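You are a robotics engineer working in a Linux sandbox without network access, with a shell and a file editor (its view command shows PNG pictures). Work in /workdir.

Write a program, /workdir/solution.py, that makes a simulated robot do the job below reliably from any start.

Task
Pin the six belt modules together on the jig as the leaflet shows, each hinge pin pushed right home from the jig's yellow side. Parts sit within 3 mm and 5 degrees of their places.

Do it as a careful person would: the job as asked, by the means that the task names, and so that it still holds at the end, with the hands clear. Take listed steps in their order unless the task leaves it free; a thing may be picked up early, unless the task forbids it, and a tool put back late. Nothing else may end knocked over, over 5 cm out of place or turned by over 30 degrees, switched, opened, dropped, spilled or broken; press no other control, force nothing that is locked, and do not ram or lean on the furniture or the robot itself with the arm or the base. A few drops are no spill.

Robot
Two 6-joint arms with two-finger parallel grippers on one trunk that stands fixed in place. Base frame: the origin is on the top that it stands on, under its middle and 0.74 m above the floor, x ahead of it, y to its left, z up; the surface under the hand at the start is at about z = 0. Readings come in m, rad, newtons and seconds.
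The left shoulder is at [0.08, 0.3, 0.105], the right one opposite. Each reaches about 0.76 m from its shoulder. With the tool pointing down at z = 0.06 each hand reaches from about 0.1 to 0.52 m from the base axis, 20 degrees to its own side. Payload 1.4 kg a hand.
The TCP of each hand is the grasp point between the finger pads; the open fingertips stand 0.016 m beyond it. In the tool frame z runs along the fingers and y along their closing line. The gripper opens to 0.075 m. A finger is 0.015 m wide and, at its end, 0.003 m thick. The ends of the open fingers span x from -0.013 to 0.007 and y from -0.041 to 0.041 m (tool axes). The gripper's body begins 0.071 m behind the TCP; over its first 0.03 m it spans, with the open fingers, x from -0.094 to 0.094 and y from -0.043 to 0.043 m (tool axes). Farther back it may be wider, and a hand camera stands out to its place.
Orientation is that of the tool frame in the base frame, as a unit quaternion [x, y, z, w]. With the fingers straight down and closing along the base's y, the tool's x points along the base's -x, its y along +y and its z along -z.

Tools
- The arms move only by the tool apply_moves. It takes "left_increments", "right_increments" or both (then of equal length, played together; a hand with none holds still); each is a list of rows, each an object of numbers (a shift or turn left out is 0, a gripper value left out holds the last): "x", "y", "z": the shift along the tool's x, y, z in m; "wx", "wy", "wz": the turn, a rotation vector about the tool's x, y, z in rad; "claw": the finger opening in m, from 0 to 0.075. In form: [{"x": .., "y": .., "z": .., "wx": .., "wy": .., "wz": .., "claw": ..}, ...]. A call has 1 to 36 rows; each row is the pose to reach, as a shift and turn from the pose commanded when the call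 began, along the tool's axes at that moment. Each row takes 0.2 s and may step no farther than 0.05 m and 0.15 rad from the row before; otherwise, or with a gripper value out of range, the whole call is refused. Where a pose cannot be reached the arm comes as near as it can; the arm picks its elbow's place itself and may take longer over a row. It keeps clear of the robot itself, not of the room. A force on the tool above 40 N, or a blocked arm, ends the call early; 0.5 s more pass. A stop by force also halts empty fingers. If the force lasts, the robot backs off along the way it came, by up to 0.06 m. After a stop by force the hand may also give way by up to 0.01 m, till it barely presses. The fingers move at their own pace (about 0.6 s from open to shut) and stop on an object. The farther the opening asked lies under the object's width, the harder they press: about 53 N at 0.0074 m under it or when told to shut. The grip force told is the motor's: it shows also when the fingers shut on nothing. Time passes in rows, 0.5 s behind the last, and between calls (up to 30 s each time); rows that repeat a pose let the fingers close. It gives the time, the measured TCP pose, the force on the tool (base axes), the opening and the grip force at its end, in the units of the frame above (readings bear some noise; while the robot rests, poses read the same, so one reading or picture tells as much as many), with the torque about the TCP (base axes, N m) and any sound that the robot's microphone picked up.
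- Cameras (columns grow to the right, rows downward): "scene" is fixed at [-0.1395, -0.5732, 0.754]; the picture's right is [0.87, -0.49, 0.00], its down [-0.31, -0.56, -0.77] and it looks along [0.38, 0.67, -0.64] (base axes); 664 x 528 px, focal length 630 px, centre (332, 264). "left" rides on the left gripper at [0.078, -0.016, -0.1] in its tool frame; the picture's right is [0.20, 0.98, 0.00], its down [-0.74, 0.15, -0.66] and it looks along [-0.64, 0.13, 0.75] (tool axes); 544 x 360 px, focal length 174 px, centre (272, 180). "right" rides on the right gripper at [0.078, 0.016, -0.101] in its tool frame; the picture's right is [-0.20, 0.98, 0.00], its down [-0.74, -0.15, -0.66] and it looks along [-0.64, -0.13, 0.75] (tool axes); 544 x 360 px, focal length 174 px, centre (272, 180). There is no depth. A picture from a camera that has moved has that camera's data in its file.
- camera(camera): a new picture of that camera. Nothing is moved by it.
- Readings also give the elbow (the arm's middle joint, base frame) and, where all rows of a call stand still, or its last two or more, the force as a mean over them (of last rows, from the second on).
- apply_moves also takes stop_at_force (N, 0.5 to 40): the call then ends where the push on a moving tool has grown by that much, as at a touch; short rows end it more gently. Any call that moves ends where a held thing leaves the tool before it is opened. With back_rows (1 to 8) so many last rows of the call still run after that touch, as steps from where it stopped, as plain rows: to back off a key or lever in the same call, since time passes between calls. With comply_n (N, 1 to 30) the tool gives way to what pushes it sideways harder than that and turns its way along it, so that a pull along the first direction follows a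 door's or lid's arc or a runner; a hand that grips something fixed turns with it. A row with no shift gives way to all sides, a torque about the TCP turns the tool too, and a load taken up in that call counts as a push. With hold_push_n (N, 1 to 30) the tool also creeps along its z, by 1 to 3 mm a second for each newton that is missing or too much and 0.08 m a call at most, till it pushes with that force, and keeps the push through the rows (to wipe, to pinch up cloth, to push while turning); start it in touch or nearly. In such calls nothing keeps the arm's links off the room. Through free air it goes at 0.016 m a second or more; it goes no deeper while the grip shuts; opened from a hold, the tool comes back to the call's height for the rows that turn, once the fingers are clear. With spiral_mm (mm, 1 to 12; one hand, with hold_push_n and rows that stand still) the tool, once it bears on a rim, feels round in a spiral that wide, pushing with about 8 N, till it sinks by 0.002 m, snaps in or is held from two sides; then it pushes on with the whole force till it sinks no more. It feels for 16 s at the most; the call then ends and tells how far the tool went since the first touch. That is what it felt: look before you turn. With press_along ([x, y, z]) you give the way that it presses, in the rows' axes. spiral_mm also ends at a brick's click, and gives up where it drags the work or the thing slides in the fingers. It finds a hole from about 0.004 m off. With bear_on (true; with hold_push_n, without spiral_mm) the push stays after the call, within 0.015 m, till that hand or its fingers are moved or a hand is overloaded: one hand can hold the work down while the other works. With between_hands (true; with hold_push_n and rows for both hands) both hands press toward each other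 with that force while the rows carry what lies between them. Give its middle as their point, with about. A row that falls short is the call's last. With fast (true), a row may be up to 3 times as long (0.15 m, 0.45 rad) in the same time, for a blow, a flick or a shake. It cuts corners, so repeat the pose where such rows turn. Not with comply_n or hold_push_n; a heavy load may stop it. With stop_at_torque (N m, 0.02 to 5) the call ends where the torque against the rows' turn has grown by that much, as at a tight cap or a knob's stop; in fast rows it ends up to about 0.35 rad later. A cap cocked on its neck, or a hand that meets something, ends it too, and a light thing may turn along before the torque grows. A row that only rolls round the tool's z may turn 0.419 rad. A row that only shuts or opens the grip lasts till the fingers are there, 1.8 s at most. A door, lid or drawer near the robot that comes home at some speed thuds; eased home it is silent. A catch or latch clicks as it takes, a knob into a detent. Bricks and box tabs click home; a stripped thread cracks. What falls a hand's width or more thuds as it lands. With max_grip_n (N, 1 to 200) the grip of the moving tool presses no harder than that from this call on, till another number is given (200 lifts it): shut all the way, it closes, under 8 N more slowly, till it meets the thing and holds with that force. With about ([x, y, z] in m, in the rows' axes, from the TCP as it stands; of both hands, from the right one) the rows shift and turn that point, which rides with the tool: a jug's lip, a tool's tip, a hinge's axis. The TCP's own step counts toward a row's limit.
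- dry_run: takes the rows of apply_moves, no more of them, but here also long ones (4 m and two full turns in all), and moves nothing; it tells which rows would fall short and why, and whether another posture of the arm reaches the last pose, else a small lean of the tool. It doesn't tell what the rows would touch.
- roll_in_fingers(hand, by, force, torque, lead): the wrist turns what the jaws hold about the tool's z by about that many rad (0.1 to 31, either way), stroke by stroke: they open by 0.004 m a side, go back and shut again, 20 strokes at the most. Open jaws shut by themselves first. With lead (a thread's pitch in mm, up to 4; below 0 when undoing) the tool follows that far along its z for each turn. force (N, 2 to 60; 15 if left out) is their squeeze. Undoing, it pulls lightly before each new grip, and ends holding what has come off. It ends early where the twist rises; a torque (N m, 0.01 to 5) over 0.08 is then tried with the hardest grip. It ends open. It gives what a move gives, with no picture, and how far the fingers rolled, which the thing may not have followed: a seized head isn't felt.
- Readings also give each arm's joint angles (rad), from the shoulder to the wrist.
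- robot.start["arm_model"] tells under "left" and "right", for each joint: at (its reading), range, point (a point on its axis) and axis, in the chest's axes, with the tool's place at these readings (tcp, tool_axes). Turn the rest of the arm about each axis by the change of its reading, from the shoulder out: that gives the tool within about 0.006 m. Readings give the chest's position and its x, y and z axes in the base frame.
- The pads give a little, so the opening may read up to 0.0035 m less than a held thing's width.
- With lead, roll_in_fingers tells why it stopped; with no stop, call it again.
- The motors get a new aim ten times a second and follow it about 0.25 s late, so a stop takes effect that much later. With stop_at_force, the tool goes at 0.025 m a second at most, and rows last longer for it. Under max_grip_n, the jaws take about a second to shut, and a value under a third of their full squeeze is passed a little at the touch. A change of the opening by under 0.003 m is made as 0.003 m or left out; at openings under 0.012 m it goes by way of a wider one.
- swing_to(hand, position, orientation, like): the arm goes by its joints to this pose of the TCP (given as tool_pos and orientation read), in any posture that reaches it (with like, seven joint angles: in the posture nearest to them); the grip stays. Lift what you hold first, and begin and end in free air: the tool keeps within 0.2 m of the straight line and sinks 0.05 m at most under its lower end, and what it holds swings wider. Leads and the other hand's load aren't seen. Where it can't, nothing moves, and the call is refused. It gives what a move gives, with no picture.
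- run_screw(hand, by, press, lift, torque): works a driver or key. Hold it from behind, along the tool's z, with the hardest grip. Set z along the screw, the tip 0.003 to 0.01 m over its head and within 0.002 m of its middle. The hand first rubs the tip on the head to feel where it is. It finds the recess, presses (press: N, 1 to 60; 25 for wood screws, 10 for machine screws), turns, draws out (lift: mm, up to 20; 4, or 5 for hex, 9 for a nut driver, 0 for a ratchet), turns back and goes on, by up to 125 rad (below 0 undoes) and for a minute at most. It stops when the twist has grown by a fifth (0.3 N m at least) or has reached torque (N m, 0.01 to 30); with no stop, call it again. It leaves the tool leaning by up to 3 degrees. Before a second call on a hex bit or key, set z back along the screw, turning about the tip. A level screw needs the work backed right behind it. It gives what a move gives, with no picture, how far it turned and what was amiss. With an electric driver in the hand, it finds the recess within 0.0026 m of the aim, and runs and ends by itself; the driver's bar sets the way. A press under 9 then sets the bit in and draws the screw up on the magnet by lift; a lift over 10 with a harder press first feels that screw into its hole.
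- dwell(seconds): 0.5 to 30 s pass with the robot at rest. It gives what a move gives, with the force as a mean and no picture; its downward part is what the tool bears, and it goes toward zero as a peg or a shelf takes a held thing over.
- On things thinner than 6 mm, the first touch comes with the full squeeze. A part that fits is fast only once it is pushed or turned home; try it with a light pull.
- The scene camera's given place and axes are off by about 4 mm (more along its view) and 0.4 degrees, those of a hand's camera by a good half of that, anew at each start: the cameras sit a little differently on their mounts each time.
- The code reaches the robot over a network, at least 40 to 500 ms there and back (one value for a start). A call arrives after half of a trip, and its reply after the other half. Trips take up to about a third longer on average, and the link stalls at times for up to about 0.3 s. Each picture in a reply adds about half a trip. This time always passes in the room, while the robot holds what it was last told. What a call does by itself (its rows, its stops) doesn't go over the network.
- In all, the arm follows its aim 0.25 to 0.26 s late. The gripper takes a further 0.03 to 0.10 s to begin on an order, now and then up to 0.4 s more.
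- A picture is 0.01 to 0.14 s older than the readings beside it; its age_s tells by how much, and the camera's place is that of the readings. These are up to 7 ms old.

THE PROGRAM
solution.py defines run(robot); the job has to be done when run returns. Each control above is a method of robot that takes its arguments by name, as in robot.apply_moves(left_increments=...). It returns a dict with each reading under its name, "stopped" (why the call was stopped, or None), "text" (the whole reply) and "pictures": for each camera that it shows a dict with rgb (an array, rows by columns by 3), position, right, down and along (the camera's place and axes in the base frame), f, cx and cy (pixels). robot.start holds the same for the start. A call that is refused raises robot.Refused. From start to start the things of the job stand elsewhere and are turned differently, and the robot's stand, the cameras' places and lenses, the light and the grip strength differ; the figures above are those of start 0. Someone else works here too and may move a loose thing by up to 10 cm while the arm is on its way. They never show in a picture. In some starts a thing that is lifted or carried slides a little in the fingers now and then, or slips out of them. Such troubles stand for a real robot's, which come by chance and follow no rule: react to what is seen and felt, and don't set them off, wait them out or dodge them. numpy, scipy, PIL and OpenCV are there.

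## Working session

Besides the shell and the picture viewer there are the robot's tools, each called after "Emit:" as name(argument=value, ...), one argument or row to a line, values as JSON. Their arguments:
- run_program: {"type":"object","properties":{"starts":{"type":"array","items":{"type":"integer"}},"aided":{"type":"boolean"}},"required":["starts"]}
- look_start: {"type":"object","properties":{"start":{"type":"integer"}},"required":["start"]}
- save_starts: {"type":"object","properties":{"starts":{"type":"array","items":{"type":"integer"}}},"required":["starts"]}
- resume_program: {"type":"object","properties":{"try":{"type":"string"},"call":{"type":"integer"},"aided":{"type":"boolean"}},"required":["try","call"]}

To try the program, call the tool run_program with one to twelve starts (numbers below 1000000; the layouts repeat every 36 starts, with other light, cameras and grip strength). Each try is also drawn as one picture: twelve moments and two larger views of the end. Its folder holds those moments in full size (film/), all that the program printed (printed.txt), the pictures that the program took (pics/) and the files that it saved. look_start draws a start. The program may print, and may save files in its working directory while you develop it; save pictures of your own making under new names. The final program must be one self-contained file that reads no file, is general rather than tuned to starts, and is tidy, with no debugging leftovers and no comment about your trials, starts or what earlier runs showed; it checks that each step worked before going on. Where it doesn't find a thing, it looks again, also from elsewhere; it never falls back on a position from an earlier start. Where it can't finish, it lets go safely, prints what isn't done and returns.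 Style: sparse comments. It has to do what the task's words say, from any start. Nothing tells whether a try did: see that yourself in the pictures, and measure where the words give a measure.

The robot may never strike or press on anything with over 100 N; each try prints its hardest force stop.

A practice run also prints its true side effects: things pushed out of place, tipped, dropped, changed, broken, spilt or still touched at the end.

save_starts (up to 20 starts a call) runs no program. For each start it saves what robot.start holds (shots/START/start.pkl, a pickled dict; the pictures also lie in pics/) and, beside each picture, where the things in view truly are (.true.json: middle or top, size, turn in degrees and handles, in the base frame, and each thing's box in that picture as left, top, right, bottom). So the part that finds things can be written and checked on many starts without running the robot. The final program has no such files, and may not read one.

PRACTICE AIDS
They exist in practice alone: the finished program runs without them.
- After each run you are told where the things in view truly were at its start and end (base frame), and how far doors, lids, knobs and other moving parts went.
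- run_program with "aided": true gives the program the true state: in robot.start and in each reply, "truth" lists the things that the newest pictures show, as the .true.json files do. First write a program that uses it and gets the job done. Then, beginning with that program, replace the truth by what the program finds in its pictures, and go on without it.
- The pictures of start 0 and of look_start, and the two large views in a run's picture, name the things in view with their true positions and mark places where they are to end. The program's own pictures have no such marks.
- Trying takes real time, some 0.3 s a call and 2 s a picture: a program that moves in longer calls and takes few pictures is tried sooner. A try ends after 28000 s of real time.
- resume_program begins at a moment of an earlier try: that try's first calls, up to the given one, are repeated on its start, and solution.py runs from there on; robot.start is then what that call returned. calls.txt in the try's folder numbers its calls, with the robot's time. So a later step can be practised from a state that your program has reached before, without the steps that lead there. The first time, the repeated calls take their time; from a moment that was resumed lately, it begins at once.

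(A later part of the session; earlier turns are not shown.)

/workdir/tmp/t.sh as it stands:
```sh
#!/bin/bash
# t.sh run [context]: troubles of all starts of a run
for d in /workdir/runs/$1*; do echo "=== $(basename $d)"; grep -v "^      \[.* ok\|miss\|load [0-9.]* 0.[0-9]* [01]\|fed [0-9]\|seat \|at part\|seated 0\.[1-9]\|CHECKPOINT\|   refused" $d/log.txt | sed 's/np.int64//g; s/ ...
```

Emit:
run_program(
  starts=[348,349,350,351,352,353,354,355,356,357,358,359],
  aided=true,
)

```text
start 348: the program ran to its end; ended at 900 s after 431 calls; force stops 0; side effects: none; picture: runs/038_start348/film.png
truly, at the start (base frame, m): belt module middle [0.103, 0.134, 0.008], turned 154.0 degrees; flight module middle [0.404, 0.268, 0.022], turned 153.0 degrees; belt module middle [0.436, 0.176, 0.008], turned 96.0 degrees; belt module middle [0.163, 0.248, 0.008], turned -32.0 degrees; flight module middle [0.275, 0.31, 0.022], turned -40.0 degrees; belt module middle [0.37, 0.43, 0.008], turned -167.0 degrees; hinge pin middle [0.267, -0.253, 0.021], turned -90.0 degrees; hinge pin middle [0.267, -0.298, 0.021], turned -90.0 degrees; hinge pin middle [0.267, -0.339, 0.021], turned -90.0 degrees; hinge pin middle [0.267, -0.384, 0.021], turned -90.0 degrees; hinge pin middle [0.267, -0.425, 0.021], turned -90.0 degrees; leaflet middle [0.454, -0.135, 0.133], turned -81.0 degrees
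truly, at the end (base frame, m): belt module middle [0.255, -0.069, 0.044], turned 90.0 degrees; flight module middle [0.255, -0.107, 0.058], turned 90.0 degrees; belt module middle [0.255, -0.031, 0.044], turned 91.0 degrees; belt module middle [0.255, -0.145, 0.044], turned -90.0 degrees; flight module middle [0.255, 0.007, 0.058], turned -88.0 degrees; belt module middle [0.255, 0.045, 0.044], turned 91.0 degrees; hinge pin middle [0.25, -0.088, 0.044], turned -90.0 degrees; hinge pin middle [0.25, -0.012, 0.044], turned -88.0 degrees; hinge pin middle [0.25, 0.026, 0.044], turned -88.0 degrees; hinge pin middle [0.25, -0.05, 0.044], turned -89.0 degrees; hinge pin middle [0.25, -0.126, 0.044], turned -90.0 degrees
The belt is pinned.
troubles 0 odd 0 calls 432

start 349: the program ran to its end; ended at 906 s after 392 calls; force stops 0; side effects: none; picture: runs/038_start349/film.png
truly, at the start (base frame, m): belt module middle [0.266, 0.311, 0.008], turned 130.0 degrees; flight module middle [0.382, 0.349, 0.022], turned -33.0 degrees; belt module middle [0.415, 0.242, 0.008], turned -150.0 degrees; belt module middle [0.127, 0.38, 0.008], turned 13.0 degrees; flight module middle [0.226, 0.545, 0.022], turned -148.0 degrees; belt module middle [0.337, 0.465, 0.008], turned -24.0 degrees; hinge pin middle [0.267, -0.153, 0.021], turned -90.0 degrees; hinge pin middle [0.267, -0.198, 0.021], turned -90.0 degrees; hinge pin middle [0.267, -0.239, 0.021], turned -90.0 degrees; hinge pin middle [0.267, -0.284, 0.021], turned -90.0 degrees; hinge pin middle [0.267, -0.325, 0.021], turned -90.0 degrees; leaflet middle [0.436, -0.065, 0.133], turned -95.0 degrees
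truly, at the end (base frame, m): belt module middle [0.255, 0.145, 0.044], turned 91.0 degrees; flight module middle [0.255, 0.107, 0.058], turned -89.0 degrees; belt module middle [0.255, 0.069, 0.044], turned 91.0 degrees; belt module middle [0.255, -0.045, 0.044], turned 91.0 degrees; flight module middle [0.255, -0.007, 0.058], turned 91.0 degrees; belt module middle [0.255, 0.031, 0.044], turned -88.0 degrees; hinge pin middle [0.249, 0.126, 0.044], turned -89.0 degrees; hinge pin middle [0.25, 0.088, 0.044], turned -89.0 degrees; hinge pin middle [0.25, 0.05, 0.044], turned -88.0 degrees; hinge pin middle [0.25, -0.026, 0.044], turned -89.0 degrees; hinge pin middle [0.25, 0.012, 0.044], turned -89.0 degrees
The belt is pinned.
troubles 0 odd 0 calls 393

start 350: the program ran to its end; ended at 1084 s after 463 calls; force stops 0; side effects: none; picture: runs/038_start350/film.png
truly, at the start (base frame, m): belt module middle [0.108, -0.003, 0.008], turned -45.0 degrees; flight module middle [0.264, 0.09, 0.022], turned 176.0 degrees; belt module middle [0.294, -0.066, 0.008], turned -69.0 degrees; belt module middle [0.1, 0.124, 0.008], turned -100.0 degrees; flight module middle [0.216, 0.293, 0.022], turned -78.0 degrees; belt module middle [0.39, 0.17, 0.008], turned -66.0 degrees; hinge pin middle [0.217, -0.403, 0.021], turned -90.0 degrees; hinge pin middle [0.217, -0.448, 0.021], turned -90.0 degrees; hinge pin middle [0.217, -0.489, 0.021], turned -90.0 degrees; hinge pin middle [0.217, -0.534, 0.021], turned -90.0 degrees; hinge pin middle [0.217, -0.575, 0.021], turned -90.0 degrees; leaflet middle [0.49, -0.246, 0.133], turned -80.0 degrees
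truly, at the end (base frame, m): belt module middle [0.205, -0.295, 0.044], turned -89.0 degrees; flight module middle [0.205, -0.143, 0.058], turned -90.0 degrees; belt module middle [0.205, -0.105, 0.044], turned -88.0 degrees; belt module middle [0.205, -0.219, 0.044], turned -89.0 degrees; flight module middle [0.205, -0.257, 0.058], turned -90.0 degrees; belt module middle [0.205, -0.181, 0.044], turned -89.0 degrees; hinge pin middle [0.2, -0.124, 0.044], turned -89.0 degrees; hinge pin middle [0.2, -0.162, 0.044], turned -90.0 degrees; hinge pin middle [0.2, -0.2, 0.044], turned -89.0 degrees; hinge pin middle [0.2, -0.276, 0.044], turned -89.0 degrees; hinge pin middle [0.2, -0.238, 0.044], turned -90.0 degrees
The belt is pinned.
troubles 0 odd 0 calls 464

start 351: the program ran to its end; ended at 776 s after 393 calls; force stops 0; side effects: none; picture: runs/038_start351/film.png
truly, at the start (base frame, m): belt module middle [0.137, 0.058, 0.008], turned -95.0 degrees; flight module middle [0.411, 0.25, 0.022], turned -120.0 degrees; belt module middle [0.339, -0.01, 0.008], turned 94.0 degrees; belt module middle [0.289, 0.297, 0.008], turned 138.0 degrees; flight module middle [0.301, 0.44, 0.022], turned -135.0 degrees; belt module middle [0.55, 0.26, 0.008], turned 30.0 degrees; hinge pin middle [0.267, -0.253, 0.021], turned -90.0 degrees; hinge pin middle [0.267, -0.298, 0.021], turned -90.0 degrees; hinge pin middle [0.267, -0.339, 0.021], turned -90.0 degrees; hinge pin middle [0.267, -0.384, 0.021], turned -90.0 degrees; hinge pin middle [0.267, -0.425, 0.021], turned -90.0 degrees; leaflet middle [0.554, -0.097, 0.133], turned -70.0 degrees
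truly, at the end (base frame, m): belt module middle [0.255, 0.045, 0.044], turned -89.0 degrees; flight module middle [0.255, -0.107, 0.058], turned 90.0 degrees; belt module middle [0.255, -0.145, 0.044], turned 90.0 degrees; belt module middle [0.255, -0.031, 0.044], turned 91.0 degrees; flight module middle [0.255, 0.007, 0.058], turned 92.0 degrees; belt module middle [0.255, -0.069, 0.044], turned -90.0 degrees; hinge pin middle [0.25, -0.088, 0.044], turned -90.0 degrees; hinge pin middle [0.25, -0.012, 0.044], turned -88.0 degrees; hinge pin middle [0.25, 0.026, 0.044], turned -88.0 degrees; hinge pin middle [0.25, -0.05, 0.044], turned -89.0 degrees; hinge pin middle [0.25, -0.126, 0.044], turned -90.0 degrees
The belt is pinned.
troubles 0 odd 0 calls 394

start 352: the program ran to its end; ended at 1077 s after 449 calls; force stops 0; side effects: none; picture: runs/038_start352/film.png
truly, at the start (base frame, m): belt module middle [0.061, -0.151, 0.008], turned 49.0 degrees; flight module middle [0.27, 0.047, 0.022], turned -6.0 degrees; belt module middle [0.099, -0.027, 0.008], turned 48.0 degrees; flight module middle [0.183, 0.163, 0.022], turned 99.0 degrees; belt module middle [0.402, 0.192, 0.008], turned -171.0 degrees; hinge pin middle [0.217, -0.403, 0.021], turned -90.0 degrees; hinge pin middle [0.217, -0.448, 0.021], turned -90.0 degrees; hinge pin middle [0.217, -0.489, 0.021], turned -90.0 degrees; hinge pin middle [0.217, -0.534, 0.021], turned -90.0 degrees; hinge pin middle [0.217, -0.575, 0.021], turned -90.0 degrees
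truly, at the end (base frame, m): belt module middle [0.205, -0.295, 0.044], turned 90.0 degrees; flight module middle [0.205, -0.143, 0.058], turned 91.0 degrees; belt module middle [0.205, -0.105, 0.044], turned 92.0 degrees; belt module middle [0.205, -0.219, 0.044], turned -90.0 degrees; flight module middle [0.205, -0.257, 0.058], turned 90.0 degrees; belt module middle [0.205, -0.181, 0.044], turned 90.0 degrees; hinge pin middle [0.2, -0.124, 0.044], turned -89.0 degrees; hinge pin middle [0.2, -0.162, 0.044], turned -90.0 degrees; hinge pin middle [0.2, -0.2, 0.044], turned -90.0 degrees; hinge pin middle [0.2, -0.276, 0.044], turned -90.0 degrees; hinge pin middle [0.2, -0.238, 0.044], turned -90.0 degrees
The belt is pinned.
troubles 0 odd 0 calls 450

start 353: the program ran to its end; ended at 951 s after 446 calls; force stops 0; side effects: none; picture: runs/038_start353/film.png
truly, at the start (base frame, m): belt module middle [0.131, 0.438, 0.008], turned -115.0 degrees; flight module middle [0.314, 0.608, 0.022], turned -178.0 degrees; belt module middle [0.403, 0.472, 0.008], turned -60.0 degrees; belt module middle [0.254, 0.521, 0.008], turned -126.0 degrees; flight module middle [0.172, 0.681, 0.022], turned -53.0 degrees; belt module middle [0.536, 0.555, 0.008], turned -88.0 degrees; hinge pin middle [0.267, 0.047, 0.021], turned -90.0 degrees; hinge pin middle [0.267, 0.002, 0.021], turned -90.0 degrees; hinge pin middle [0.267, -0.039, 0.021], turned -90.0 degrees; hinge pin middle [0.267, -0.084, 0.021], turned -90.0 degrees; hinge pin middle [0.267, -0.125, 0.021], turned -90.0 degrees
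truly, at the end (base frame, m): belt module middle [0.255, 0.269, 0.044], turned 91.0 degrees; flight module middle [0.255, 0.193, 0.058], turned 92.0 degrees; belt module middle [0.255, 0.231, 0.044], turned 91.0 degrees; belt module middle [0.255, 0.345, 0.044], turned -88.0 degrees; flight module middle [0.255, 0.307, 0.058], turned 91.0 degrees; belt module middle [0.255, 0.155, 0.044], turned 91.0 degrees; hinge pin middle [0.25, 0.174, 0.044], turned -88.0 degrees; hinge pin middle [0.249, 0.288, 0.044], turned -89.0 degrees; hinge pin middle [0.25, 0.326, 0.044], turned -89.0 degrees; hinge pin middle [0.25, 0.25, 0.044], turned -89.0 degrees; hinge pin middle [0.25, 0.212, 0.044], turned -88.0 degrees
The belt is pinned.
troubles 2 odd 2 calls 447

start 354: the program ran to its end; ended at 981 s after 429 calls; force stops 0; side effects: none; picture: runs/038_start354/film.png
truly, at the start (base frame, m): belt module middle [0.275, 0.204, 0.008], turned 9.0 degrees; flight module middle [0.4, 0.262, 0.022], turned -73.0 degrees; belt module middle [0.356, 0.034, 0.008], turned -92.0 degrees; belt module middle [0.121, 0.124, 0.008], turned -48.0 degrees; flight module middle [0.214, 0.339, 0.022], turned 159.0 degrees; belt module middle [0.308, 0.364, 0.008], turned -53.0 degrees; hinge pin middle [0.267, -0.253, 0.021], turned -90.0 degrees; hinge pin middle [0.267, -0.298, 0.021], turned -90.0 degrees; hinge pin middle [0.267, -0.339, 0.021], turned -90.0 degrees; hinge pin middle [0.267, -0.384, 0.021], turned -90.0 degrees; hinge pin middle [0.267, -0.425, 0.021], turned -90.0 degrees; leaflet middle [0.516, -0.01, 0.133], turned -90.0 degrees
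truly, at the end (base frame, m): belt module middle [0.255, -0.031, 0.044], turned -89.0 degrees; flight module middle [0.255, 0.007, 0.058], turned -88.0 degrees; belt module middle [0.255, -0.069, 0.044], turned -89.0 degrees; belt module middle [0.255, -0.145, 0.044], turned -90.0 degrees; flight module middle [0.255, -0.107, 0.058], turned 90.0 degrees; belt module middle [0.255, 0.045, 0.044], turned 91.0 degrees; hinge pin middle [0.25, -0.088, 0.044], turned -90.0 degrees; hinge pin middle [0.25, -0.012, 0.044], turned -88.0 degrees; hinge pin middle [0.25, 0.026, 0.044], turned -88.0 degrees; hinge pin middle [0.25, -0.05, 0.044], turned -89.0 degrees; hinge pin middle [0.25, -0.126, 0.044], turned -90.0 degrees
The belt is pinned.
troubles 1 odd 0 calls 430

start 355: the program ran to its end; ended at 784 s after 407 calls; force stops 0; side effects: none; picture: runs/038_start355/film.png
truly, at the start (base frame, m): belt module middle [0.17, -0.007, 0.008], turned 79.0 degrees; flight module middle [0.417, 0.073, 0.022], turned 123.0 degrees; belt module middle [0.288, 0.037, 0.008], turned 106.0 degrees; belt module middle [0.125, 0.084, 0.008], turned -134.0 degrees; flight module middle [0.306, 0.225, 0.022], turned -7.0 degrees; belt module middle [0.455, 0.158, 0.008], turned 87.0 degrees; hinge pin middle [0.267, -0.403, 0.021], turned -90.0 degrees; hinge pin middle [0.267, -0.448, 0.021], turned -90.0 degrees; hinge pin middle [0.267, -0.489, 0.021], turned -90.0 degrees; hinge pin middle [0.267, -0.534, 0.021], turned -90.0 degrees; hinge pin middle [0.267, -0.575, 0.021], turned -90.0 degrees
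truly, at the end (base frame, m): belt module middle [0.255, -0.219, 0.044], turned -90.0 degrees; flight module middle [0.255, -0.257, 0.058], turned 90.0 degrees; belt module middle [0.255, -0.181, 0.044], turned 90.0 degrees; belt module middle [0.255, -0.105, 0.044], turned -88.0 degrees; flight module middle [0.255, -0.143, 0.058], turned -89.0 degrees; belt module middle [0.255, -0.295, 0.044], turned -90.0 degrees; hinge pin middle [0.25, -0.124, 0.044], turned -88.0 degrees; hinge pin middle [0.25, -0.276, 0.044], turned -90.0 degrees; hinge pin middle [0.25, -0.238, 0.044], turned -90.0 degrees; hinge pin middle [0.25, -0.2, 0.044], turned -90.0 degrees; hinge pin middle [0.25, -0.162, 0.044], turned -89.0 degrees
The belt is pinned.
troubles 0 odd 295 calls 408

start 356: the program ran to its end; ended at 796 s after 417 calls; force stops 0; side effects: none; picture: runs/038_start356/film.png
truly, at the start (base frame, m): belt module middle [0.141, 0.003, 0.008], turned -85.0 degrees; flight module middle [0.323, 0.113, 0.022], turned 88.0 degrees; belt module middle [0.345, 0.028, 0.008], turned -86.0 degrees; belt module middle [0.195, 0.1, 0.008], turned -180.0 degrees; flight module middle [0.253, 0.23, 0.022], turned -177.0 degrees; belt module middle [0.408, 0.198, 0.008], turned 95.0 degrees; hinge pin middle [0.267, -0.403, 0.021], turned -90.0 degrees; hinge pin middle [0.267, -0.448, 0.021], turned -90.0 degrees; hinge pin middle [0.267, -0.489, 0.021], turned -90.0 degrees; hinge pin middle [0.267, -0.534, 0.021], turned -90.0 degrees; hinge pin middle [0.267, -0.575, 0.021], turned -90.0 degrees
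truly, at the end (base frame, m): belt module middle [0.255, -0.105, 0.044], turned -88.0 degrees; flight module middle [0.255, -0.143, 0.058], turned 90.0 degrees; belt module middle [0.255, -0.219, 0.044], turned -90.0 degrees; belt module middle [0.255, -0.181, 0.044], turned -90.0 degrees; flight module middle [0.255, -0.257, 0.058], turned 90.0 degrees; belt module middle [0.255, -0.295, 0.044], turned 90.0 degrees; hinge pin middle [0.25, -0.124, 0.044], turned -89.0 degrees; hinge pin middle [0.25, -0.276, 0.044], turned -90.0 degrees; hinge pin middle [0.25, -0.238, 0.044], turned -90.0 degrees; hinge pin middle [0.25, -0.2, 0.044], turned -90.0 degrees; hinge pin middle [0.249, -0.162, 0.044], turned -90.0 degrees
The belt is pinned.
troubles 0 odd 0 calls 418

start 357: the program ran to its end; ended at 765 s after 396 calls; force stops 0; side effects: none; picture: runs/038_start357/film.png
truly, at the start (base frame, m): belt module middle [0.072, 0.107, 0.008], turned -1.0 degrees; flight module middle [0.337, 0.257, 0.022], turned 126.0 degrees; belt module middle [0.386, 0.145, 0.008], turned 57.0 degrees; belt module middle [0.182, 0.3, 0.008], turned -169.0 degrees; flight module middle [0.218, 0.425, 0.022], turned -22.0 degrees; belt module middle [0.324, 0.379, 0.008], turned 23.0 degrees; hinge pin middle [0.267, -0.253, 0.021], turned -90.0 degrees; hinge pin middle [0.267, -0.298, 0.021], turned -90.0 degrees; hinge pin middle [0.267, -0.339, 0.021], turned -90.0 degrees; hinge pin middle [0.267, -0.384, 0.021], turned -90.0 degrees; hinge pin middle [0.267, -0.425, 0.021], turned -90.0 degrees; leaflet middle [0.431, -0.128, 0.133], turned -91.0 degrees
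truly, at the end (base frame, m): belt module middle [0.255, -0.031, 0.044], turned -90.0 degrees; flight module middle [0.255, 0.007, 0.058], turned 92.0 degrees; belt module middle [0.255, -0.069, 0.044], turned -90.0 degrees; belt module middle [0.255, -0.145, 0.044], turned -90.0 degrees; flight module middle [0.255, -0.107, 0.058], turned -90.0 degrees; belt module middle [0.255, 0.045, 0.044], turned -89.0 degrees; hinge pin middle [0.249, -0.05, 0.044], turned -90.0 degrees; hinge pin middle [0.25, -0.012, 0.044], turned -89.0 degrees; hinge pin middle [0.25, 0.026, 0.044], turned -88.0 degrees; hinge pin middle [0.25, -0.088, 0.044], turned -90.0 degrees
The belt is pinned.
troubles 0 odd 0 calls 397

start 358: the program ran to its end; ended at 918 s after 415 calls; force stops 0; side effects: none; picture: runs/038_start358/film.png
truly, at the start (base frame, m): belt module middle [0.147, 0.109, 0.008], turned -15.0 degrees; flight module middle [0.356, 0.293, 0.022], turned 151.0 degrees; belt module middle [0.347, 0.185, 0.008], turned -117.0 degrees; belt module middle [0.215, 0.235, 0.008], turned -162.0 degrees; flight module middle [0.142, 0.402, 0.022], turned 57.0 degrees; belt module middle [0.31, 0.412, 0.008], turned 1.0 degrees; hinge pin middle [0.267, -0.253, 0.021], turned -90.0 degrees; hinge pin middle [0.267, -0.298, 0.021], turned -90.0 degrees; hinge pin middle [0.267, -0.339, 0.021], turned -90.0 degrees; hinge pin middle [0.267, -0.384, 0.021], turned -90.0 degrees; hinge pin middle [0.267, -0.425, 0.021], turned -90.0 degrees; leaflet middle [0.481, -0.14, 0.133], turned -76.0 degrees
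truly, at the end (base frame, m): belt module middle [0.255, -0.031, 0.044], turned -90.0 degrees; flight module middle [0.255, 0.007, 0.058], turned 92.0 degrees; belt module middle [0.255, 0.045, 0.044], turned -88.0 degrees; belt module middle [0.255, -0.145, 0.044], turned 89.0 degrees; flight module middle [0.255, -0.107, 0.058], turned 90.0 degrees; belt module middle [0.255, -0.069, 0.044], turned -90.0 degrees; hinge pin middle [0.249, -0.088, 0.044], turned -90.0 degrees; hinge pin middle [0.25, -0.012, 0.044], turned -89.0 degrees; hinge pin middle [0.25, 0.026, 0.044], turned -88.0 degrees; hinge pin middle [0.25, -0.05, 0.044], turned -90.0 degrees; hinge pin middle [0.25, -0.126, 0.044], turned -90.0 degrees
The belt is pinned.
troubles 0 odd 0 calls 416

start 359: the program ran to its end; ended at 807 s after 388 calls; force stops 0; side effects: none; picture: runs/038_start359/film.png
truly, at the start (base frame, m): belt module middle [0.076, 0.089, 0.008], turned -129.0 degrees; flight module middle [0.465, 0.236, 0.022], turned 55.0 degrees; belt module middle [0.197, 0.157, 0.008], turned 161.0 degrees; belt module middle [0.225, 0.254, 0.008], turned -88.0 degrees; flight module middle [0.378, 0.45, 0.022], turned -77.0 degrees; belt module middle [0.348, 0.302, 0.008], turned -50.0 degrees; hinge pin middle [0.267, -0.253, 0.021], turned -90.0 degrees; hinge pin middle [0.267, -0.298, 0.021], turned -90.0 degrees; hinge pin middle [0.267, -0.339, 0.021], turned -90.0 degrees; hinge pin middle [0.267, -0.384, 0.021], turned -90.0 degrees; hinge pin middle [0.267, -0.425, 0.021], turned -90.0 degrees; leaflet middle [0.529, -0.07, 0.133], turned -82.0 degrees
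truly, at the end (base frame, m): belt module middle [0.255, -0.145, 0.044], turned -90.0 degrees; flight module middle [0.255, -0.107, 0.058], turned -90.0 degrees; belt module middle [0.255, -0.069, 0.044], turned 90.0 degrees; belt module middle [0.255, 0.045, 0.044], turned -89.0 degrees; flight module middle [0.255, 0.007, 0.058], turned 92.0 degrees; belt module middle [0.255, -0.031, 0.044], turned -89.0 degrees; hinge pin middle [0.25, -0.088, 0.044], turned -90.0 degrees; hinge pin middle [0.25, -0.012, 0.044], turned -88.0 degrees; hinge pin middle [0.25, 0.026, 0.044], turned -88.0 degrees; hinge pin middle [0.249, -0.05, 0.044], turned -90.0 degrees; hinge pin middle [0.249, -0.126, 0.044], turned -90.0 degrees
The belt is pinned.
troubles 0 odd 0 calls 389
```

```bash
cd /workdir && bash tmp/t.sh 037 3 | cut -c1-200 | head -40; bash tmp/t.sh 038 3 | cut -c1-200 | head -80; sed -n 275,340p src/g_scene.py
```

```text
=== 037_start294
PLAN 1 [230.7  17.    8. ] right 0.0 turn 1 grip 59 open 0.07 variant 1 rest None []
      [21] 1 FAIL s0.00 e0.01 c0.02 n398 [ 0.  -0.   0.  -0.  -0.  -0.1]
      [21] 1 FAIL s0.00 e0.05 c0.04 n393 [ 0.  -0.   0.   0.  -0.  -0.1]
TROUBLE module 1 is not on the jig something is not where it was
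=== 037_start336
=== 037_start337
=== 037_start339
=== 037_start340
=== 037_start341
=== 037_start342
=== 037_start343
=== 037_start344
=== 037_start345
=== 037_start346
      [205] rack FAIL s0.00 e0.16 c0.66 n174 [ 0.1  0.3 -0.  -0.  -0.1 -0.3]
      [207] rack FAIL s0.00 e0.19 c0.69 n186 [ 0.1  0.3 -0.1  0.  -0.  -0.2]
   fed to 21.78
TROUBLE pin 1 is not home the left arm cannot reach that far
PUSH 0 left 0.41 lean 10 roll -45 yaw 90
   !! 225 apply_moves stopped in row 17 (left hand): the held thing left the tool; the commanded pose is now the measured one {'stopped in row 17 (left hand)': 'the held thing left the tool; the comma
TROUBLE pin 1 is not home the left arm fell short: stopped in row 17 (left hand): the held thing left the tool; the commanded pose is now the measured one
=== 037_start347
=== 038_start348
=== 038_start349
=== 038_start350
=== 038_start351
=== 038_start352
=== 038_start353
PLAN 4 [265.   45.7  20.7] left 3.56 turn 3 grip 5 open 0.02 variant 10 rest None []
   width 0.01
   !! 162 apply_moves stopped in row 8 (left hand): the held thing left the tool; the commanded pose is now the measured one {'stopped in row 8 (left hand)': 'the held thing left the tool; the command
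TROUBLE pin 2 is not home the left arm fell short: stopped in row 8 (left hand): the held thing left the tool; the commanded pose is now the measured one
--
PLAN 4 [ 260.4 -127.2   20.7] left 0.39 turn 3 grip 3 open 0.02 variant 9 rest None []
   width 0.01
   !! 329 apply_moves stopped in row 6 (left hand): the held thing left the tool; the commanded pose is now the measured one {'stopped in row 6 (left hand)': 'the held thing left the tool; the command
TROUBLE pin 4 is not home the left arm fell short: stopped in row 6 (left hand): the held thing left the tool; the commanded pose is now the measured one
=== 038_start354
PLAN 1 [125.  118.8   8. ] left 0.03 turn 1 grip 58 open 0.07 variant 0 rest None []
      [83] 1 FAIL s0.00 e0.00 c0.00 n374 [0. 0. 0. 0. 0. 0.]
TROUBLE module 4 is not on the jig something is not where it was
=== 038_start355
=== 038_start356
=== 038_start357
=== 038_start358
=== 038_start359
                yield .08
        for yaw in degrees(0, 350, 10):
            if head[2] < 11 * MM:
                T = pose([*head[:2], HEAD_RADIUS], rot(yaw * Z) @ rot(PIN_SLOPE * Y)) @ pose(-HEAD_MIDDLE * X)
                pin.put(T, [2 * MM, 3.5 * MM, .2 * MM, 0, .003, .08])
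                yield .04
            if head[2] > 8 * MM and (T := self.toppled(head, yaw)) is not None:
                pin.put(T, [2 * MM, 3.5 * MM, 4 * MM, 0, .1, .08])
                yield 0

    def find_pin(self, pin, views):
        pin.present = False
        for head, pair in self.heads(views):
            saved, least, winner = self.save(), .5, None
            for favour in self.lairs(pin, head):
                scores = []
                for view in pair:
                    view.recall()
                    scores.append(Fit(view, [pin]).run(150))
                if np.mean(scores) + favour > least:
                    least, winner = np.mean(scores) + favour, self.save()
                self.restore(saved)
            log('   pin?', head * 1e3, round(least, 2))
            if winner:
                self.restore(winner)
                log('   found pin', pin.place * 1e3, pin.pose[:3, 0] * 100, pin.parent and pin.parent.kind)
                return

    def matches(self, view, body):
        """How well the picture bears out a part's colour where it should show; None if too little of it should."""
        v, u = np.nonzero(cv2.erode(view.outline(body), np.ones((3, 3))) & view.beyond_gripper([body]))
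        bodies = self.bodies
        _, colour, owner = cast(bodies, view.camera.place, view.rays(np.c_[u, v]))
        own = (owner == bodies.index(body)) & (colour == body.kind)
        return view.maps[body.kind][v[own], u[own]].mean() if own.sum() > 20 else None

    @property
    def lost(self):
        return [body for body in (self.jig, self.rack, *self.modules, *self.pins) if not body.present]

    def survey(self, views):
        for body, find in ((self.jig, self.find_jig), (self.rack, self.find_rack), (self.leaflet, self.find_leaflet)):
            if self.jig.present != (body is self.jig) and not body.present:
                find(views)
        for parts, find in ((self.modules, self.find_module), (self.pins, self.find_pin)):
            for part in parts:
                if not part.present and self.rack.present:
                    find(part, views)
        self.now()

    def look_around(self, headings, reach):
        views = []
        for arm in self.arms:
            for heading in headings:
                with contextlib.suppress(Trouble, StopIteration):
                    q = next(filter(arm.indoors, (lookout(heading, reach + more) for more in (0, .12, .24))))
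                    self.make_way(arm)
                    arm.go(arm.route(q, OPEN), BRISK, None if arm.load else OPEN)
                    views.append(self.view(arm))
                    Fit(views[-1], arm.fingers).run()
        self.make_way(None)
        views.append(self.view())
        self.survey(views)
        return views
```

```bash
cd /workdir && grep '!!' runs/038_start355/log.txt | cut -c1-260 | head -5; echo; grep -n -B14 -A30 'TROUBLE pin 1 is not home the left arm cannot' runs/037_start346/log.txt | cut -c1-220
```

```text
   !! 0 start None {'head pan, tilt': [-0.316, 1.122]}
   !! 1 apply_moves None {'head pan, tilt': [-0.316, 1.122]}
   !! 2 apply_moves None {'head pan, tilt': [-0.316, 1.122]}
   !! 3 apply_moves None {'head pan, tilt': [-0.316, 1.122]}
   !! 4 apply_moves None {'head pan, tilt': [-0.316, 1.122]}

332-   fed 49 [ 0.3  0.9 -0.2]
333-   fed 46 [ 0.2  0.6 -0.3]
334-   fed 42 [ 0.8  1.3 -0.1]
335-   fed 38 [-0.1  0.5 -0.2]
336-   fed 34 [0.6 1.  0.1]
337-   fed 30 [-1.3 -0.  -0.6]
338-   fed 26 [-0.5  0.2 -0.2]
339-   fed 22 [ 0.8  0.3 -0.1]
340-      [218] jig ok s0.81 e0.70 c0.86 n1374 [ 2.1 -3.2  0.7 -2.1 -2.6  0.4]
341-      [218] rack ok s0.70 e0.61 c0.80 n496 [ 0.1  1.5 -0.3  0.2 -0.7 -1.8]
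342-      [218] 4 ok s0.62 e0.52 c0.74 n43 
343-      [218] 4 ok s0.75 e0.74 c0.76 n43 
344-   load 0.62 0.75 1.03
345-   fed to 21.789329931719447
346:TROUBLE pin 1 is not home the left arm cannot reach that far
347-CHECKPOINT pin 1 is not home 223
348-PUSH 0 left 0.41 lean 10 roll -45 yaw 90
349-   !! 225 apply_moves stopped in row 17 (left hand): the held thing left the tool; the commanded pose is now the measured one {'stopped in row 17 (left hand)': 'the held thing left the tool; the commanded pose is now
350-TROUBLE pin 1 is not home the left arm fell short: stopped in row 17 (left hand): the held thing left the tool; the commanded pose is now the measured one
351-CHECKPOINT pin 1 is not home 226
352-PUSH 0 left 0.25 lean 10 roll -45 yaw 90
353-      [228] jig ok s0.80 e0.34 c0.68 n3093 [ 16.9  -0.2  19.9  -6.9 -19.4  -6.3]
354-      [230] jig ok s0.81 e0.35 c0.70 n3459 [ 15.8   5.8  21.2  -6.  -20.2  -6.1]
355-   miss [-0.2 -0.6  0.4  2.  -0.4 -2.7]
356-   pushed [-0.6 -0.1  0.3 -1.  -1.6 -0.5]
357-      [242] jig ok s0.83 e0.47 c0.74 n2459 [ 12.4   2.4  16.9  -5.  -14.1   4.8]
358-      [242] 4 ok s0.82 e0.89 c0.76 n49 
359-   pin out -0.5631971386104717 0.9840569 [ 0.  -0.4 -0.1]
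360-CHECKPOINT pin 3 is not home 242
361-PLAN 4 [268.3 -37.   20.8] right 0.7 turn 3 grip 2 open 0.024 variant 10 rest None []
362-      [246] jig ok s0.89 e0.87 c0.91 n1319 [-1.9  2.5  1.   0.4  1.6  3. ]
363-      [246] rack ok s0.83 e0.73 c0.93 n1221 [ 0.1  0.  -0.4 -0.2  0.  -1.2]
364-      [248] rack ok s0.81 e0.70 c0.93 n1240 [ 0.7  0.1 -0.4 -0.4 -0.9 -2.2]
365-   miss [-0.6 -2.1  0.4  0.1  2.1 -1. ]
366-      [250] rack ok s0.81 e0.70 c0.93 n1251 [ 0.  -0.1  0.  -0.5 -0.3 -0.5]
367-   miss [-0.3 -0.5  0.4 -0.8 -0.3  0. ]
368-      [255] rack ok s0.81 e0.70 c0.93 n1236 [ 0.6 -0.5 -0.1  0.1 -0.8 -1.4]
369-   at part [ 0.7 -0.3 -0.1 -4.2 -4.1  0.2]
370-   width 0.0105
371-      [258] jig ok s0.88 e0.87 c0.89 n1441 [-0.8  1.3  1.   0.9  1.2  2.1]
372-      [258] rack ok s0.81 e0.70 c0.93 n1097 [ 0.1  0.2 -0.2 -0.1  0.3 -0.4]
373-      [258] 4 ok s0.69 e0.58 c0.81 n43 
374-      [258] 4 ok s0.75 e0.69 c0.81 n43 
375-   load 0.69 0.75 0.64
376-      [260] jig ok s0.81 e0.62 c0.66 n1971 [-3.9 -1.7 10.2 19.8  3.7  9.7]
```

```bash
cd /workdir && cat src/f_motion.py
```

```text
# ---------------------------------------------------------------- the arms

def beads(*strings):
    """Balls (x, y, z, radius) from rows (first, last, count) in mm."""
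    return np.vstack([np.linspace(*string) for string in strings]) * MM


def skin(shape, spacing):
    """Points on the edges of a shape's solids."""
    points = np.vstack([np.linspace(a, b, int(norm(b - a) / spacing) + 2)
                        for solid in shape for a, b, _, _ in Solid(solid.corners / MM, OTHER).edges])
    return points[np.unique((points / (.4 * spacing)).round(), axis=0, return_index=True)[1]]


# Balls that fill the trunk and the links, each in its own frame; the gripper's are in the tool's.
TORSO = beads([(0, 0, 10, 58), (0, 0, 20, 58), 2], [(0, 0, 60, 40), (-8, 0, 90, 40), 2], [(-14, 0, 110, 28), (-155, 0, 560, 28), 14])
POST = [beads([(0, 0, 20, 39), (0, 0, 62, 39), 3], [(20, -14, 105, 38), (20, 14, 105, 38), 2]),
        beads([(0, 0, 40, 34), (0, 0, 240, 34), 8])]
LINKS = [beads([(0, 0, 0, 50), (-50, 0, 40, 50), 3], [(-60, 0, 75, 33), (-60, 0, 215, 33), 6]),
         beads([(0, -10, 0, 36), (0, 10, 0, 36), 2], [(-25, 0, 40, 35), (-55, 0, 74, 35), 2]),
         beads([(0, 0, 0, 35), (0, 0, 50, 35), 3]),
         beads(*([(x, -38, -76, 19), (x, 38, -76, 19), 5] for x in (-78, -55, -30, -7)),
               [(-10, 0, -115, 12), (60, -16, -120, 12), 5], [(87, -16, -111, 23), (87, -16, -111, 23), 1])]
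# The robot itself keeps these shells of the same links and of a finger off the rounded boxes (centre, half size, radius)
# of each arm's foot, turret and upper arm, of the trunk and of its mast.
SHELLS = [beads([(-58, 0, 76, 39), (-58, 0, 216, 32), 6]),
          beads([(-2, -10, 7, 43), (6, 10, 0, 42), 2], [(-24, 0, 42, 36), (-70, 0, 77, 33), 3]),
          beads([(0, 0, -10, 32), (1, -1, 60, 31), 3]),
          beads([(-71, -20, -83, 28), (-76, 23, -72, 21), 4], [(-41, -27, -81, 18), (-43, 27, -77, 17), 4],
                [(-6, -20, -78, 21), (-9, 32, -80, 16), 5], [(-9, 5, -115, 9), (65, -18, -125, 9), 6],
                [(81, -19, -110, 19), (98, -15, -109, 6), 2])]
FINGER_SHELL = beads([(2, 1, 9, 9), (0, 9, -15, 7), 4], [(-8, -1, 11, 6), (-36, 9, -30, 10), 5],
                     [(2, 1, -5, 9), (0, 23, -63, 9), 4], [(-20, 8, -31, 10), (-79, 13, -63, 20), 5])
FOOT, TURRET, UPPER_ARM, TRUNK, MAST = (np.array(boxes) * MM for boxes in (
    [(0, 0, 32, 33, 99, 32, 5)], [(10, 0, 84, 1, 29, 4, 28), (21, 0, 104, 8, 2, 4, 36)],
    [(0, 0, 22, 7, 6, 21, 35), (-1, 0, 160, 5, 6, 90, 27)], [(-5, 0, 17, 17, 11, 17, 36), (-1, 0, 65, 8, 6, 20, 21)],
    [(-2, 0, 239, 8, 3, 241, 13)]))
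FIXED = [(pose(BASES[0]), FOOT), (pose(BASES[1]), FOOT), (pose(), TRUNK), (pose([-.008, 0, .11], rot(-.335 * Y)), MAST)]
FINGER_SKIN = skin(SHAPES["finger+"].blocks, 5 * MM)
LOAD_SKIN = {kind: skin(SHAPES[kind].blocks, 12 * MM) for kind in (WHITE, BLUE, ORANGE)}
MOUNT = pose([.078, -.016, -.101], Rotation.from_matrix(
    [[.2035, -.7386, -.6427], [.9791, .1535, .1337], [0, -.6564, .7544]]).as_matrix())

OPEN = 0.075
BRISK = 0.19                                                    # m / s
STIFFNESS = np.array([80, 80, 80, 10, 10, 10])                  # N m / rad
FRICTION = np.array([.003, .0055, .005, .004, .003, .004])       # rad by which a moving joint trails
BIAS = np.array([.02, .02, .02, .04, .04, .04])                 # how far the joints truly stand from their readings
PLAY = np.array([.003, .004, .004, .006, .006, .006])           # the part of that which changes with posture
SHIVER = np.outer(np.linspace(.023, .005, 11) * (-1) ** np.arange(11), [.6, 1, -1, 1, .8, .8])


class Trouble(Exception):
    """A step did not work out."""


class NoWay(Trouble):
    """No hand can take a step at all."""


class Arm:
    def __init__(self, world, robot, hand):
        self.world, self.robot, self.hand, self.side = world, robot, hand, SIDE[hand]
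        self.bias, self.play = Unknown(world, np.zeros(6), BIAS), Unknown(world, np.zeros(6), PLAY)
        mount = np.diag([1, self.side, 1, 1]) @ MOUNT @ np.diag([self.side, 1, 1, 1])
        self.camera = Body(world, None, mount, spread(2 * MM, 2 * MM, .003, .003), self)
        self.fingers = [Body(world, kind, pose(), np.zeros(6), self) for kind in ("finger+", "finger-")]
        self.gripper = self.fingers + [Body(world, "palm", pose(), np.zeros(6), self)]
        self.read, self.cached = np.zeros(6), (None, None)
        self.note(robot.start)
        self.command, self.lagging = tool_pose(hand, self.read), False
        world.arms.append(self)

    def note(self, reply):
        read = np.delete(np.array(reply[self.hand + "_joint angles"], float), 2)
        miss = reply[self.hand + "_tool_pos"] - tool_pose(self.hand, read)[:3, 3]
        J = jacobian(self.hand, read)[:3]
        self.latest = read + J.T @ np.linalg.solve(J @ J.T + .002 * np.eye(3), miss), reply[self.hand + "_width"]
        self.assume(*self.latest)

    def assume(self, read, width):
        kept = np.exp(-norm(read - self.read))
        self.play.value = kept * self.play.value
        self.play.fade(kept, PLAY)
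        self.read, self.width = read, width
        for finger, side in zip(self.fingers, (1, -1)):
            finger.value = pose(side * width / 2 * Y)

    @property
    def offset(self):
        return self.bias.value + self.play.value

    @property
    def q(self):
        return self.read + self.offset

    @property
    def other(self):
        return next(arm for arm in self.world.arms if arm is not self)

    @property
    def pose(self):
        key = self.q.tobytes()
        if key != self.cached[0]:
            self.cached = key, tool_pose(self.hand, self.q)
        return self.cached[1]

    @property
    def load(self):
        return next((b for b in self.world.bodies if b.parent is self and b not in self.gripper), None)

    def sway(self):
        H = np.zeros((6, len(self.world.cov)))
        H[:, self.bias.slot] = H[:, self.play.slot] = twist_at(self.pose[:3, 3]) @ jacobian(self.hand, self.q)
        return H

    def balls(self, q, links=LINKS, first=2):
        frames = link_frames(self.hand, q)
        places = np.concatenate([carry(frames[..., k, :, :], balls[:, :3] * [1, self.side, 1]) for k, balls in enumerate(links, first)], -2)
        radii = np.broadcast_to(np.vstack(links)[:, 3:], places.shape[:-1] + (1,))
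        return np.concatenate([places, radii], -1)

    # -- room to move

    def room(self, qs, width, load=None, ignore=(), floor=0.0, alone=False):
        """Per posture, three clearances: of the bulky parts, of the fingers and the load (kind, pose), and from the robot."""
        balls = self.balls(qs)
        fine = [(FINGER_SKIN + width / 2 * Y) * [1, side, 1] for side in (1, -1)]
        held = carry(load[1], LOAD_SKIN[load[0]]) if load else np.zeros((0, 3))
        fine = carry(tool_pose(self.hand, qs), np.vstack([*fine, held]))
        things = [(b.shape, b.pose) for b in self.world.bodies if not isinstance(b.parent, Arm) and b not in ignore]
        bulky = (np.minimum(nearness(things, balls[..., :3], .08), self.world.inward(balls)) - balls[..., 3]).min(1)
        slim = np.minimum(nearness(things, fine, .03), fine[..., 2] - floor).min(1)
        others = self.other.parked if alone else self.other.q
        return np.array([bulky, slim, np.min([self.berth(qs - self.offset, width, others - self.other.offset),
                                              self.berth(qs, width, others, held[::4]) + 4 * MM], 0)])

    def berth(self, qs, width, others, held=np.zeros((0, 3))):
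        """How far the robot's own check is from stopping the arm, with the other arm in this posture."""
        fingers = [(FINGER_SHELL + [0, width / 2, 0, 0]) * [1, side, 1, 1] for side in (1, -1)]
        hand = np.vstack([SHELLS[3], *fingers, np.insert(held * [1, self.side, 1], 3, 4 * MM, 1)])
        balls, own, far = self.balls(qs, [*SHELLS[:3], hand]), link_frames(self.hand, qs), link_frames(self.other.hand, others)
        gaps = [clearance(balls, T, boxes) for T, boxes in FIXED + [(own[:, 0], TURRET), (far[0], TURRET), (far[1], UPPER_ARM)]]
        gaps.append(clearance(balls[:, len(SHELLS[0]) + len(SHELLS[1]):], own[:, 1], UPPER_ARM))
        return np.min(gaps + [apart(balls, self.other.balls(others)) - 10 * MM], 0)

    def indoors(self, q):
        balls = self.balls(q)
        return (self.world.inward(balls) - balls[:, 3]).min() > .015

    @property
    def parked(self):
        """Turned as far away from the other arm as the room allows, and right round if the jig stands close by."""
        if self.world.jig.present and norm(self.world.jig.place - BASES[0] * [1, self.side, 1]) < .19:
            return lookout(-2.5, .8)
        return next(filter(self.indoors, PARKINGS), PARKINGS[-1])

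    def park(self):
        if norm(self.q - self.parked) > .25:
            self.go(self.route(self.parked, self.width), BRISK)

    def route(self, goal, width):
        """Joint waypoints to the goal that keep clear of everything known."""
        start, load = self.q, self.load and (self.load.kind, self.load.value)
        wanted = np.minimum([.012, .018, .02], self.room(np.array([start, goal]), width, load, floor=.04).min(1) - MM)

        def clear(a, b):
            qs = np.linspace(a, b, int(abs(b - a).max() / .035) + 2)
            return all((self.room(part, width, load, floor=.04).T >= wanted).all() for part in (qs[::5], qs))

        rng = np.random.default_rng(0)
        for size in np.r_[0, np.linspace(.05, 1, 300)]:
            vias = [start + (goal - start) * share + size * np.array([.5, .6, .5, .4, .2, .6]) * rng.normal(size=6) - [0, .6 * size, 0, 0, 0, 0]
                    for share in np.sort(rng.random(rng.integers(1, 3) * (size > 0)))]
            path = [start, *(np.clip(via, LOW + [.1, .1, .45, .1, .3, .1], HIGH - .1) for via in vias), goal]
            if all(map(clear, path, path[1:])):
                return path[1:]
        raise Trouble(f"the {self.hand} arm finds no free way")

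    # -- moving

    def nominal(self, qs):
        """The tool's poses as the robot reads them at these true joint postures."""
        return tool_pose(self.hand, np.clip(np.array(qs) - self.offset, LOW, HIGH))

    def rows(self, poses, claw):
        rows, last = [], np.zeros(3)
        for T in inv(self.command) @ poses:
            turn = rotvec(T[:3, :3])
            last = min(turn, turn - 2 * np.pi * unit(turn), key=lambda vector: norm(vector - last))
            rows.append(dict(zip(("x", "y", "z", "wx", "wy", "wz"), map(float, np.r_[T[:3, 3], last]))))
        if claw is not None:
            rows[0]["claw"] = float(np.clip(claw, 0, OPEN))
        return {self.hand + "_increments": rows}

    def send(self, qs, claw=None):
        """Plays true joint postures, one a row."""
        poses = self.nominal(qs)
        while len(poses):
            turns = np.array([norm(gap(self.command, T)[3:]) for T in poses[1:36]])
            count = 1 + np.cumprod(turns < 2.6).sum()
            try:
                reply = self.robot.apply_moves(**self.rows(poses[:count], claw))
            except self.robot.Refused as why:
                raise Trouble(f"a move was refused: {why}") from why
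            for arm in self.world.arms:
                arm.note(reply)
            self.command, poses = poses[count - 1], poses[count:]
            if reply["stopped"] or any("out of reach" in key for key in reply):
                self.command = tool_pose(self.hand, self.read)
                raise Trouble(f"the {self.hand} arm fell short: {reply['stopped'] or 'out of reach'}")

    def paced(self, path, speed):
        """Rows along joint waypoints that begin at the commanded posture and ease in and out."""
        rows, start = [], self.aimed
        for a, b in zip([start, *path], path):
            poses = tool_pose(self.hand, np.linspace(a, b, 9))
            steps = np.array([gap(A, B) for A, B in zip(poses, poses[1:])])
            count = int(8 * max(norm(steps[:, :3]).max() / (.2 * speed), norm(steps[:, 3:]).max() / .1)) + 1
            if count > 3:
                shares = np.cumsum(np.r_[.3, .6, np.ones(count - 1), .6, .3])
            else:
                shares = np.arange(1., count + 1)
            rows += [a + (b - a) * share / shares[-1] for share in shares]
        return rows

    def go(self, path, speed=.15, claw=None, settle=False):
        """Follows joint waypoints. To settle is to shake off the joints' friction at the end."""
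        rows = self.paced(path, speed)
        moves = np.diff([self.q, *rows], axis=0)
        rows = list(rows + FRICTION * np.tanh(moves / .002))
        shivers = path[-1] + SHIVER
        shivers = shivers[self.berth(shivers - self.offset, self.width, self.other.read) > 2 * MM]
        rows += [*shivers, path[-1]] if settle else rows[-1:]
        self.send(rows, claw)
        lag, lagged = gap(self.command, tool_pose(self.hand, self.read)), self.lagging
        self.lagging = norm(lag[:3]) > .02 or norm(lag[3:]) > .08
        if self.lagging:
            self.command = nudged(self.command, lagged * lag)
            raise Trouble(f"the {self.hand} arm is held up")
        self.command = nudged(self.command, .35 * settle * lag)

    @property
    def aimed(self):
        return joints_for(self.hand, self.command) + self.offset

    def inch(self, T):
        """A short move in which each joint's command leads it by what friction was seen to take."""
        start, goal = self.aimed, self.posture(T)
        way = np.sign(goal - self.q)
        end = np.where(abs(goal - self.q) < .001, start, goal + way * np.clip((start - self.q) * way, .9 * FRICTION, 4 * FRICTION))
        self.send([end, end])

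    def trim(self, T, tolerance, tries=4):
        """Corrects until the tool is near enough, and gives the miss that is left."""
        for _ in range(tries):
            if (abs(gap(self.pose, T)[:3]) > tolerance).any():
                self.inch(T)
        return gap(self.pose, T)[:3]

    def grip(self, opening):
        rows = self.paced([self.q if opening else self.aimed], BRISK)
        self.send(rows + rows[-1:] * 3, opening)

    def press(self, T, force):
        """Leans on something at this pose: the joints are sent as far beyond it as the force will bend them."""
        q = self.posture(T)
        bend = jacobian(self.hand, q)[:3].T @ force / STIFFNESS
        rise = np.linspace(0, 1, int(norm(force) / 1.5) + 3)[1:]
        self.send([q + share * bend for share in (*rise, 1, *rise[::-1], 0)])
        self.play.doubt(PLAY)

    def posture(self, T):
        q = joints_for(self.hand, T)
        if slack(q - self.offset) < 0:
            raise Trouble(f"the {self.hand} arm cannot reach that far")
        return q

    def travel(self, T, claw=None):
        if claw is not None and claw < self.width - 5 * MM:
            self.grip(claw)
        self.go(self.route(self.posture(T), max(self.width, claw or 0)), claw=claw)

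    def slide(self, *poses, speed=.06, claw=None, settle=False):
        """Goes to poses near at hand on straight lines."""
        rows = []
        for A, B in zip((self.pose,) + poses, poses):
            count = int(norm(gap(A, B)[:3]) / .03) + 1
            rows += [self.posture(nudged(A, gap(A, B) * (k + 1) / count)) for k in range(count)]
        self.go(rows, speed, claw, settle)


def nearness(things, points, far, table=True):
    """Distance of points from the table and from things (shape, pose), exact up to far."""
    distance = points[..., 2].copy() if table else np.full(points.shape[:-1], far)
    for shape, T in things:
        local = carry(inv(T), points)
        near = ((local > shape.corners.min(0) - far) & (local < shape.corners.max(0) + far)).all(-1)
        if near.any():
            distance[near] = np.min([distance[near]] + [block.outside(local[near]) for block in shape.blocks], 0)
    return distance


def clearance(balls, T, boxes):
    """The least gap between balls and rounded boxes in a frame, per posture."""
    local = (balls[..., :3] - T[..., None, :3, 3]) @ T[..., :3, :3]
    return np.min([norm(np.maximum(abs(local - b[:3]) - b[3:6], 0)) - b[6] - balls[..., 3] for b in boxes], (0, 2))


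def apart(a, b):
    """The least gap between moving balls and balls at rest, per posture."""
    square = dot(a[..., :3], a[..., :3])[..., None] + dot(b[:, :3], b[:, :3]) - 2 * a[..., :3] @ b[:, :3].T
    return (np.sqrt(np.maximum(square, 0)) - a[..., 3:] - b[:, 3]).min((1, 2))
```

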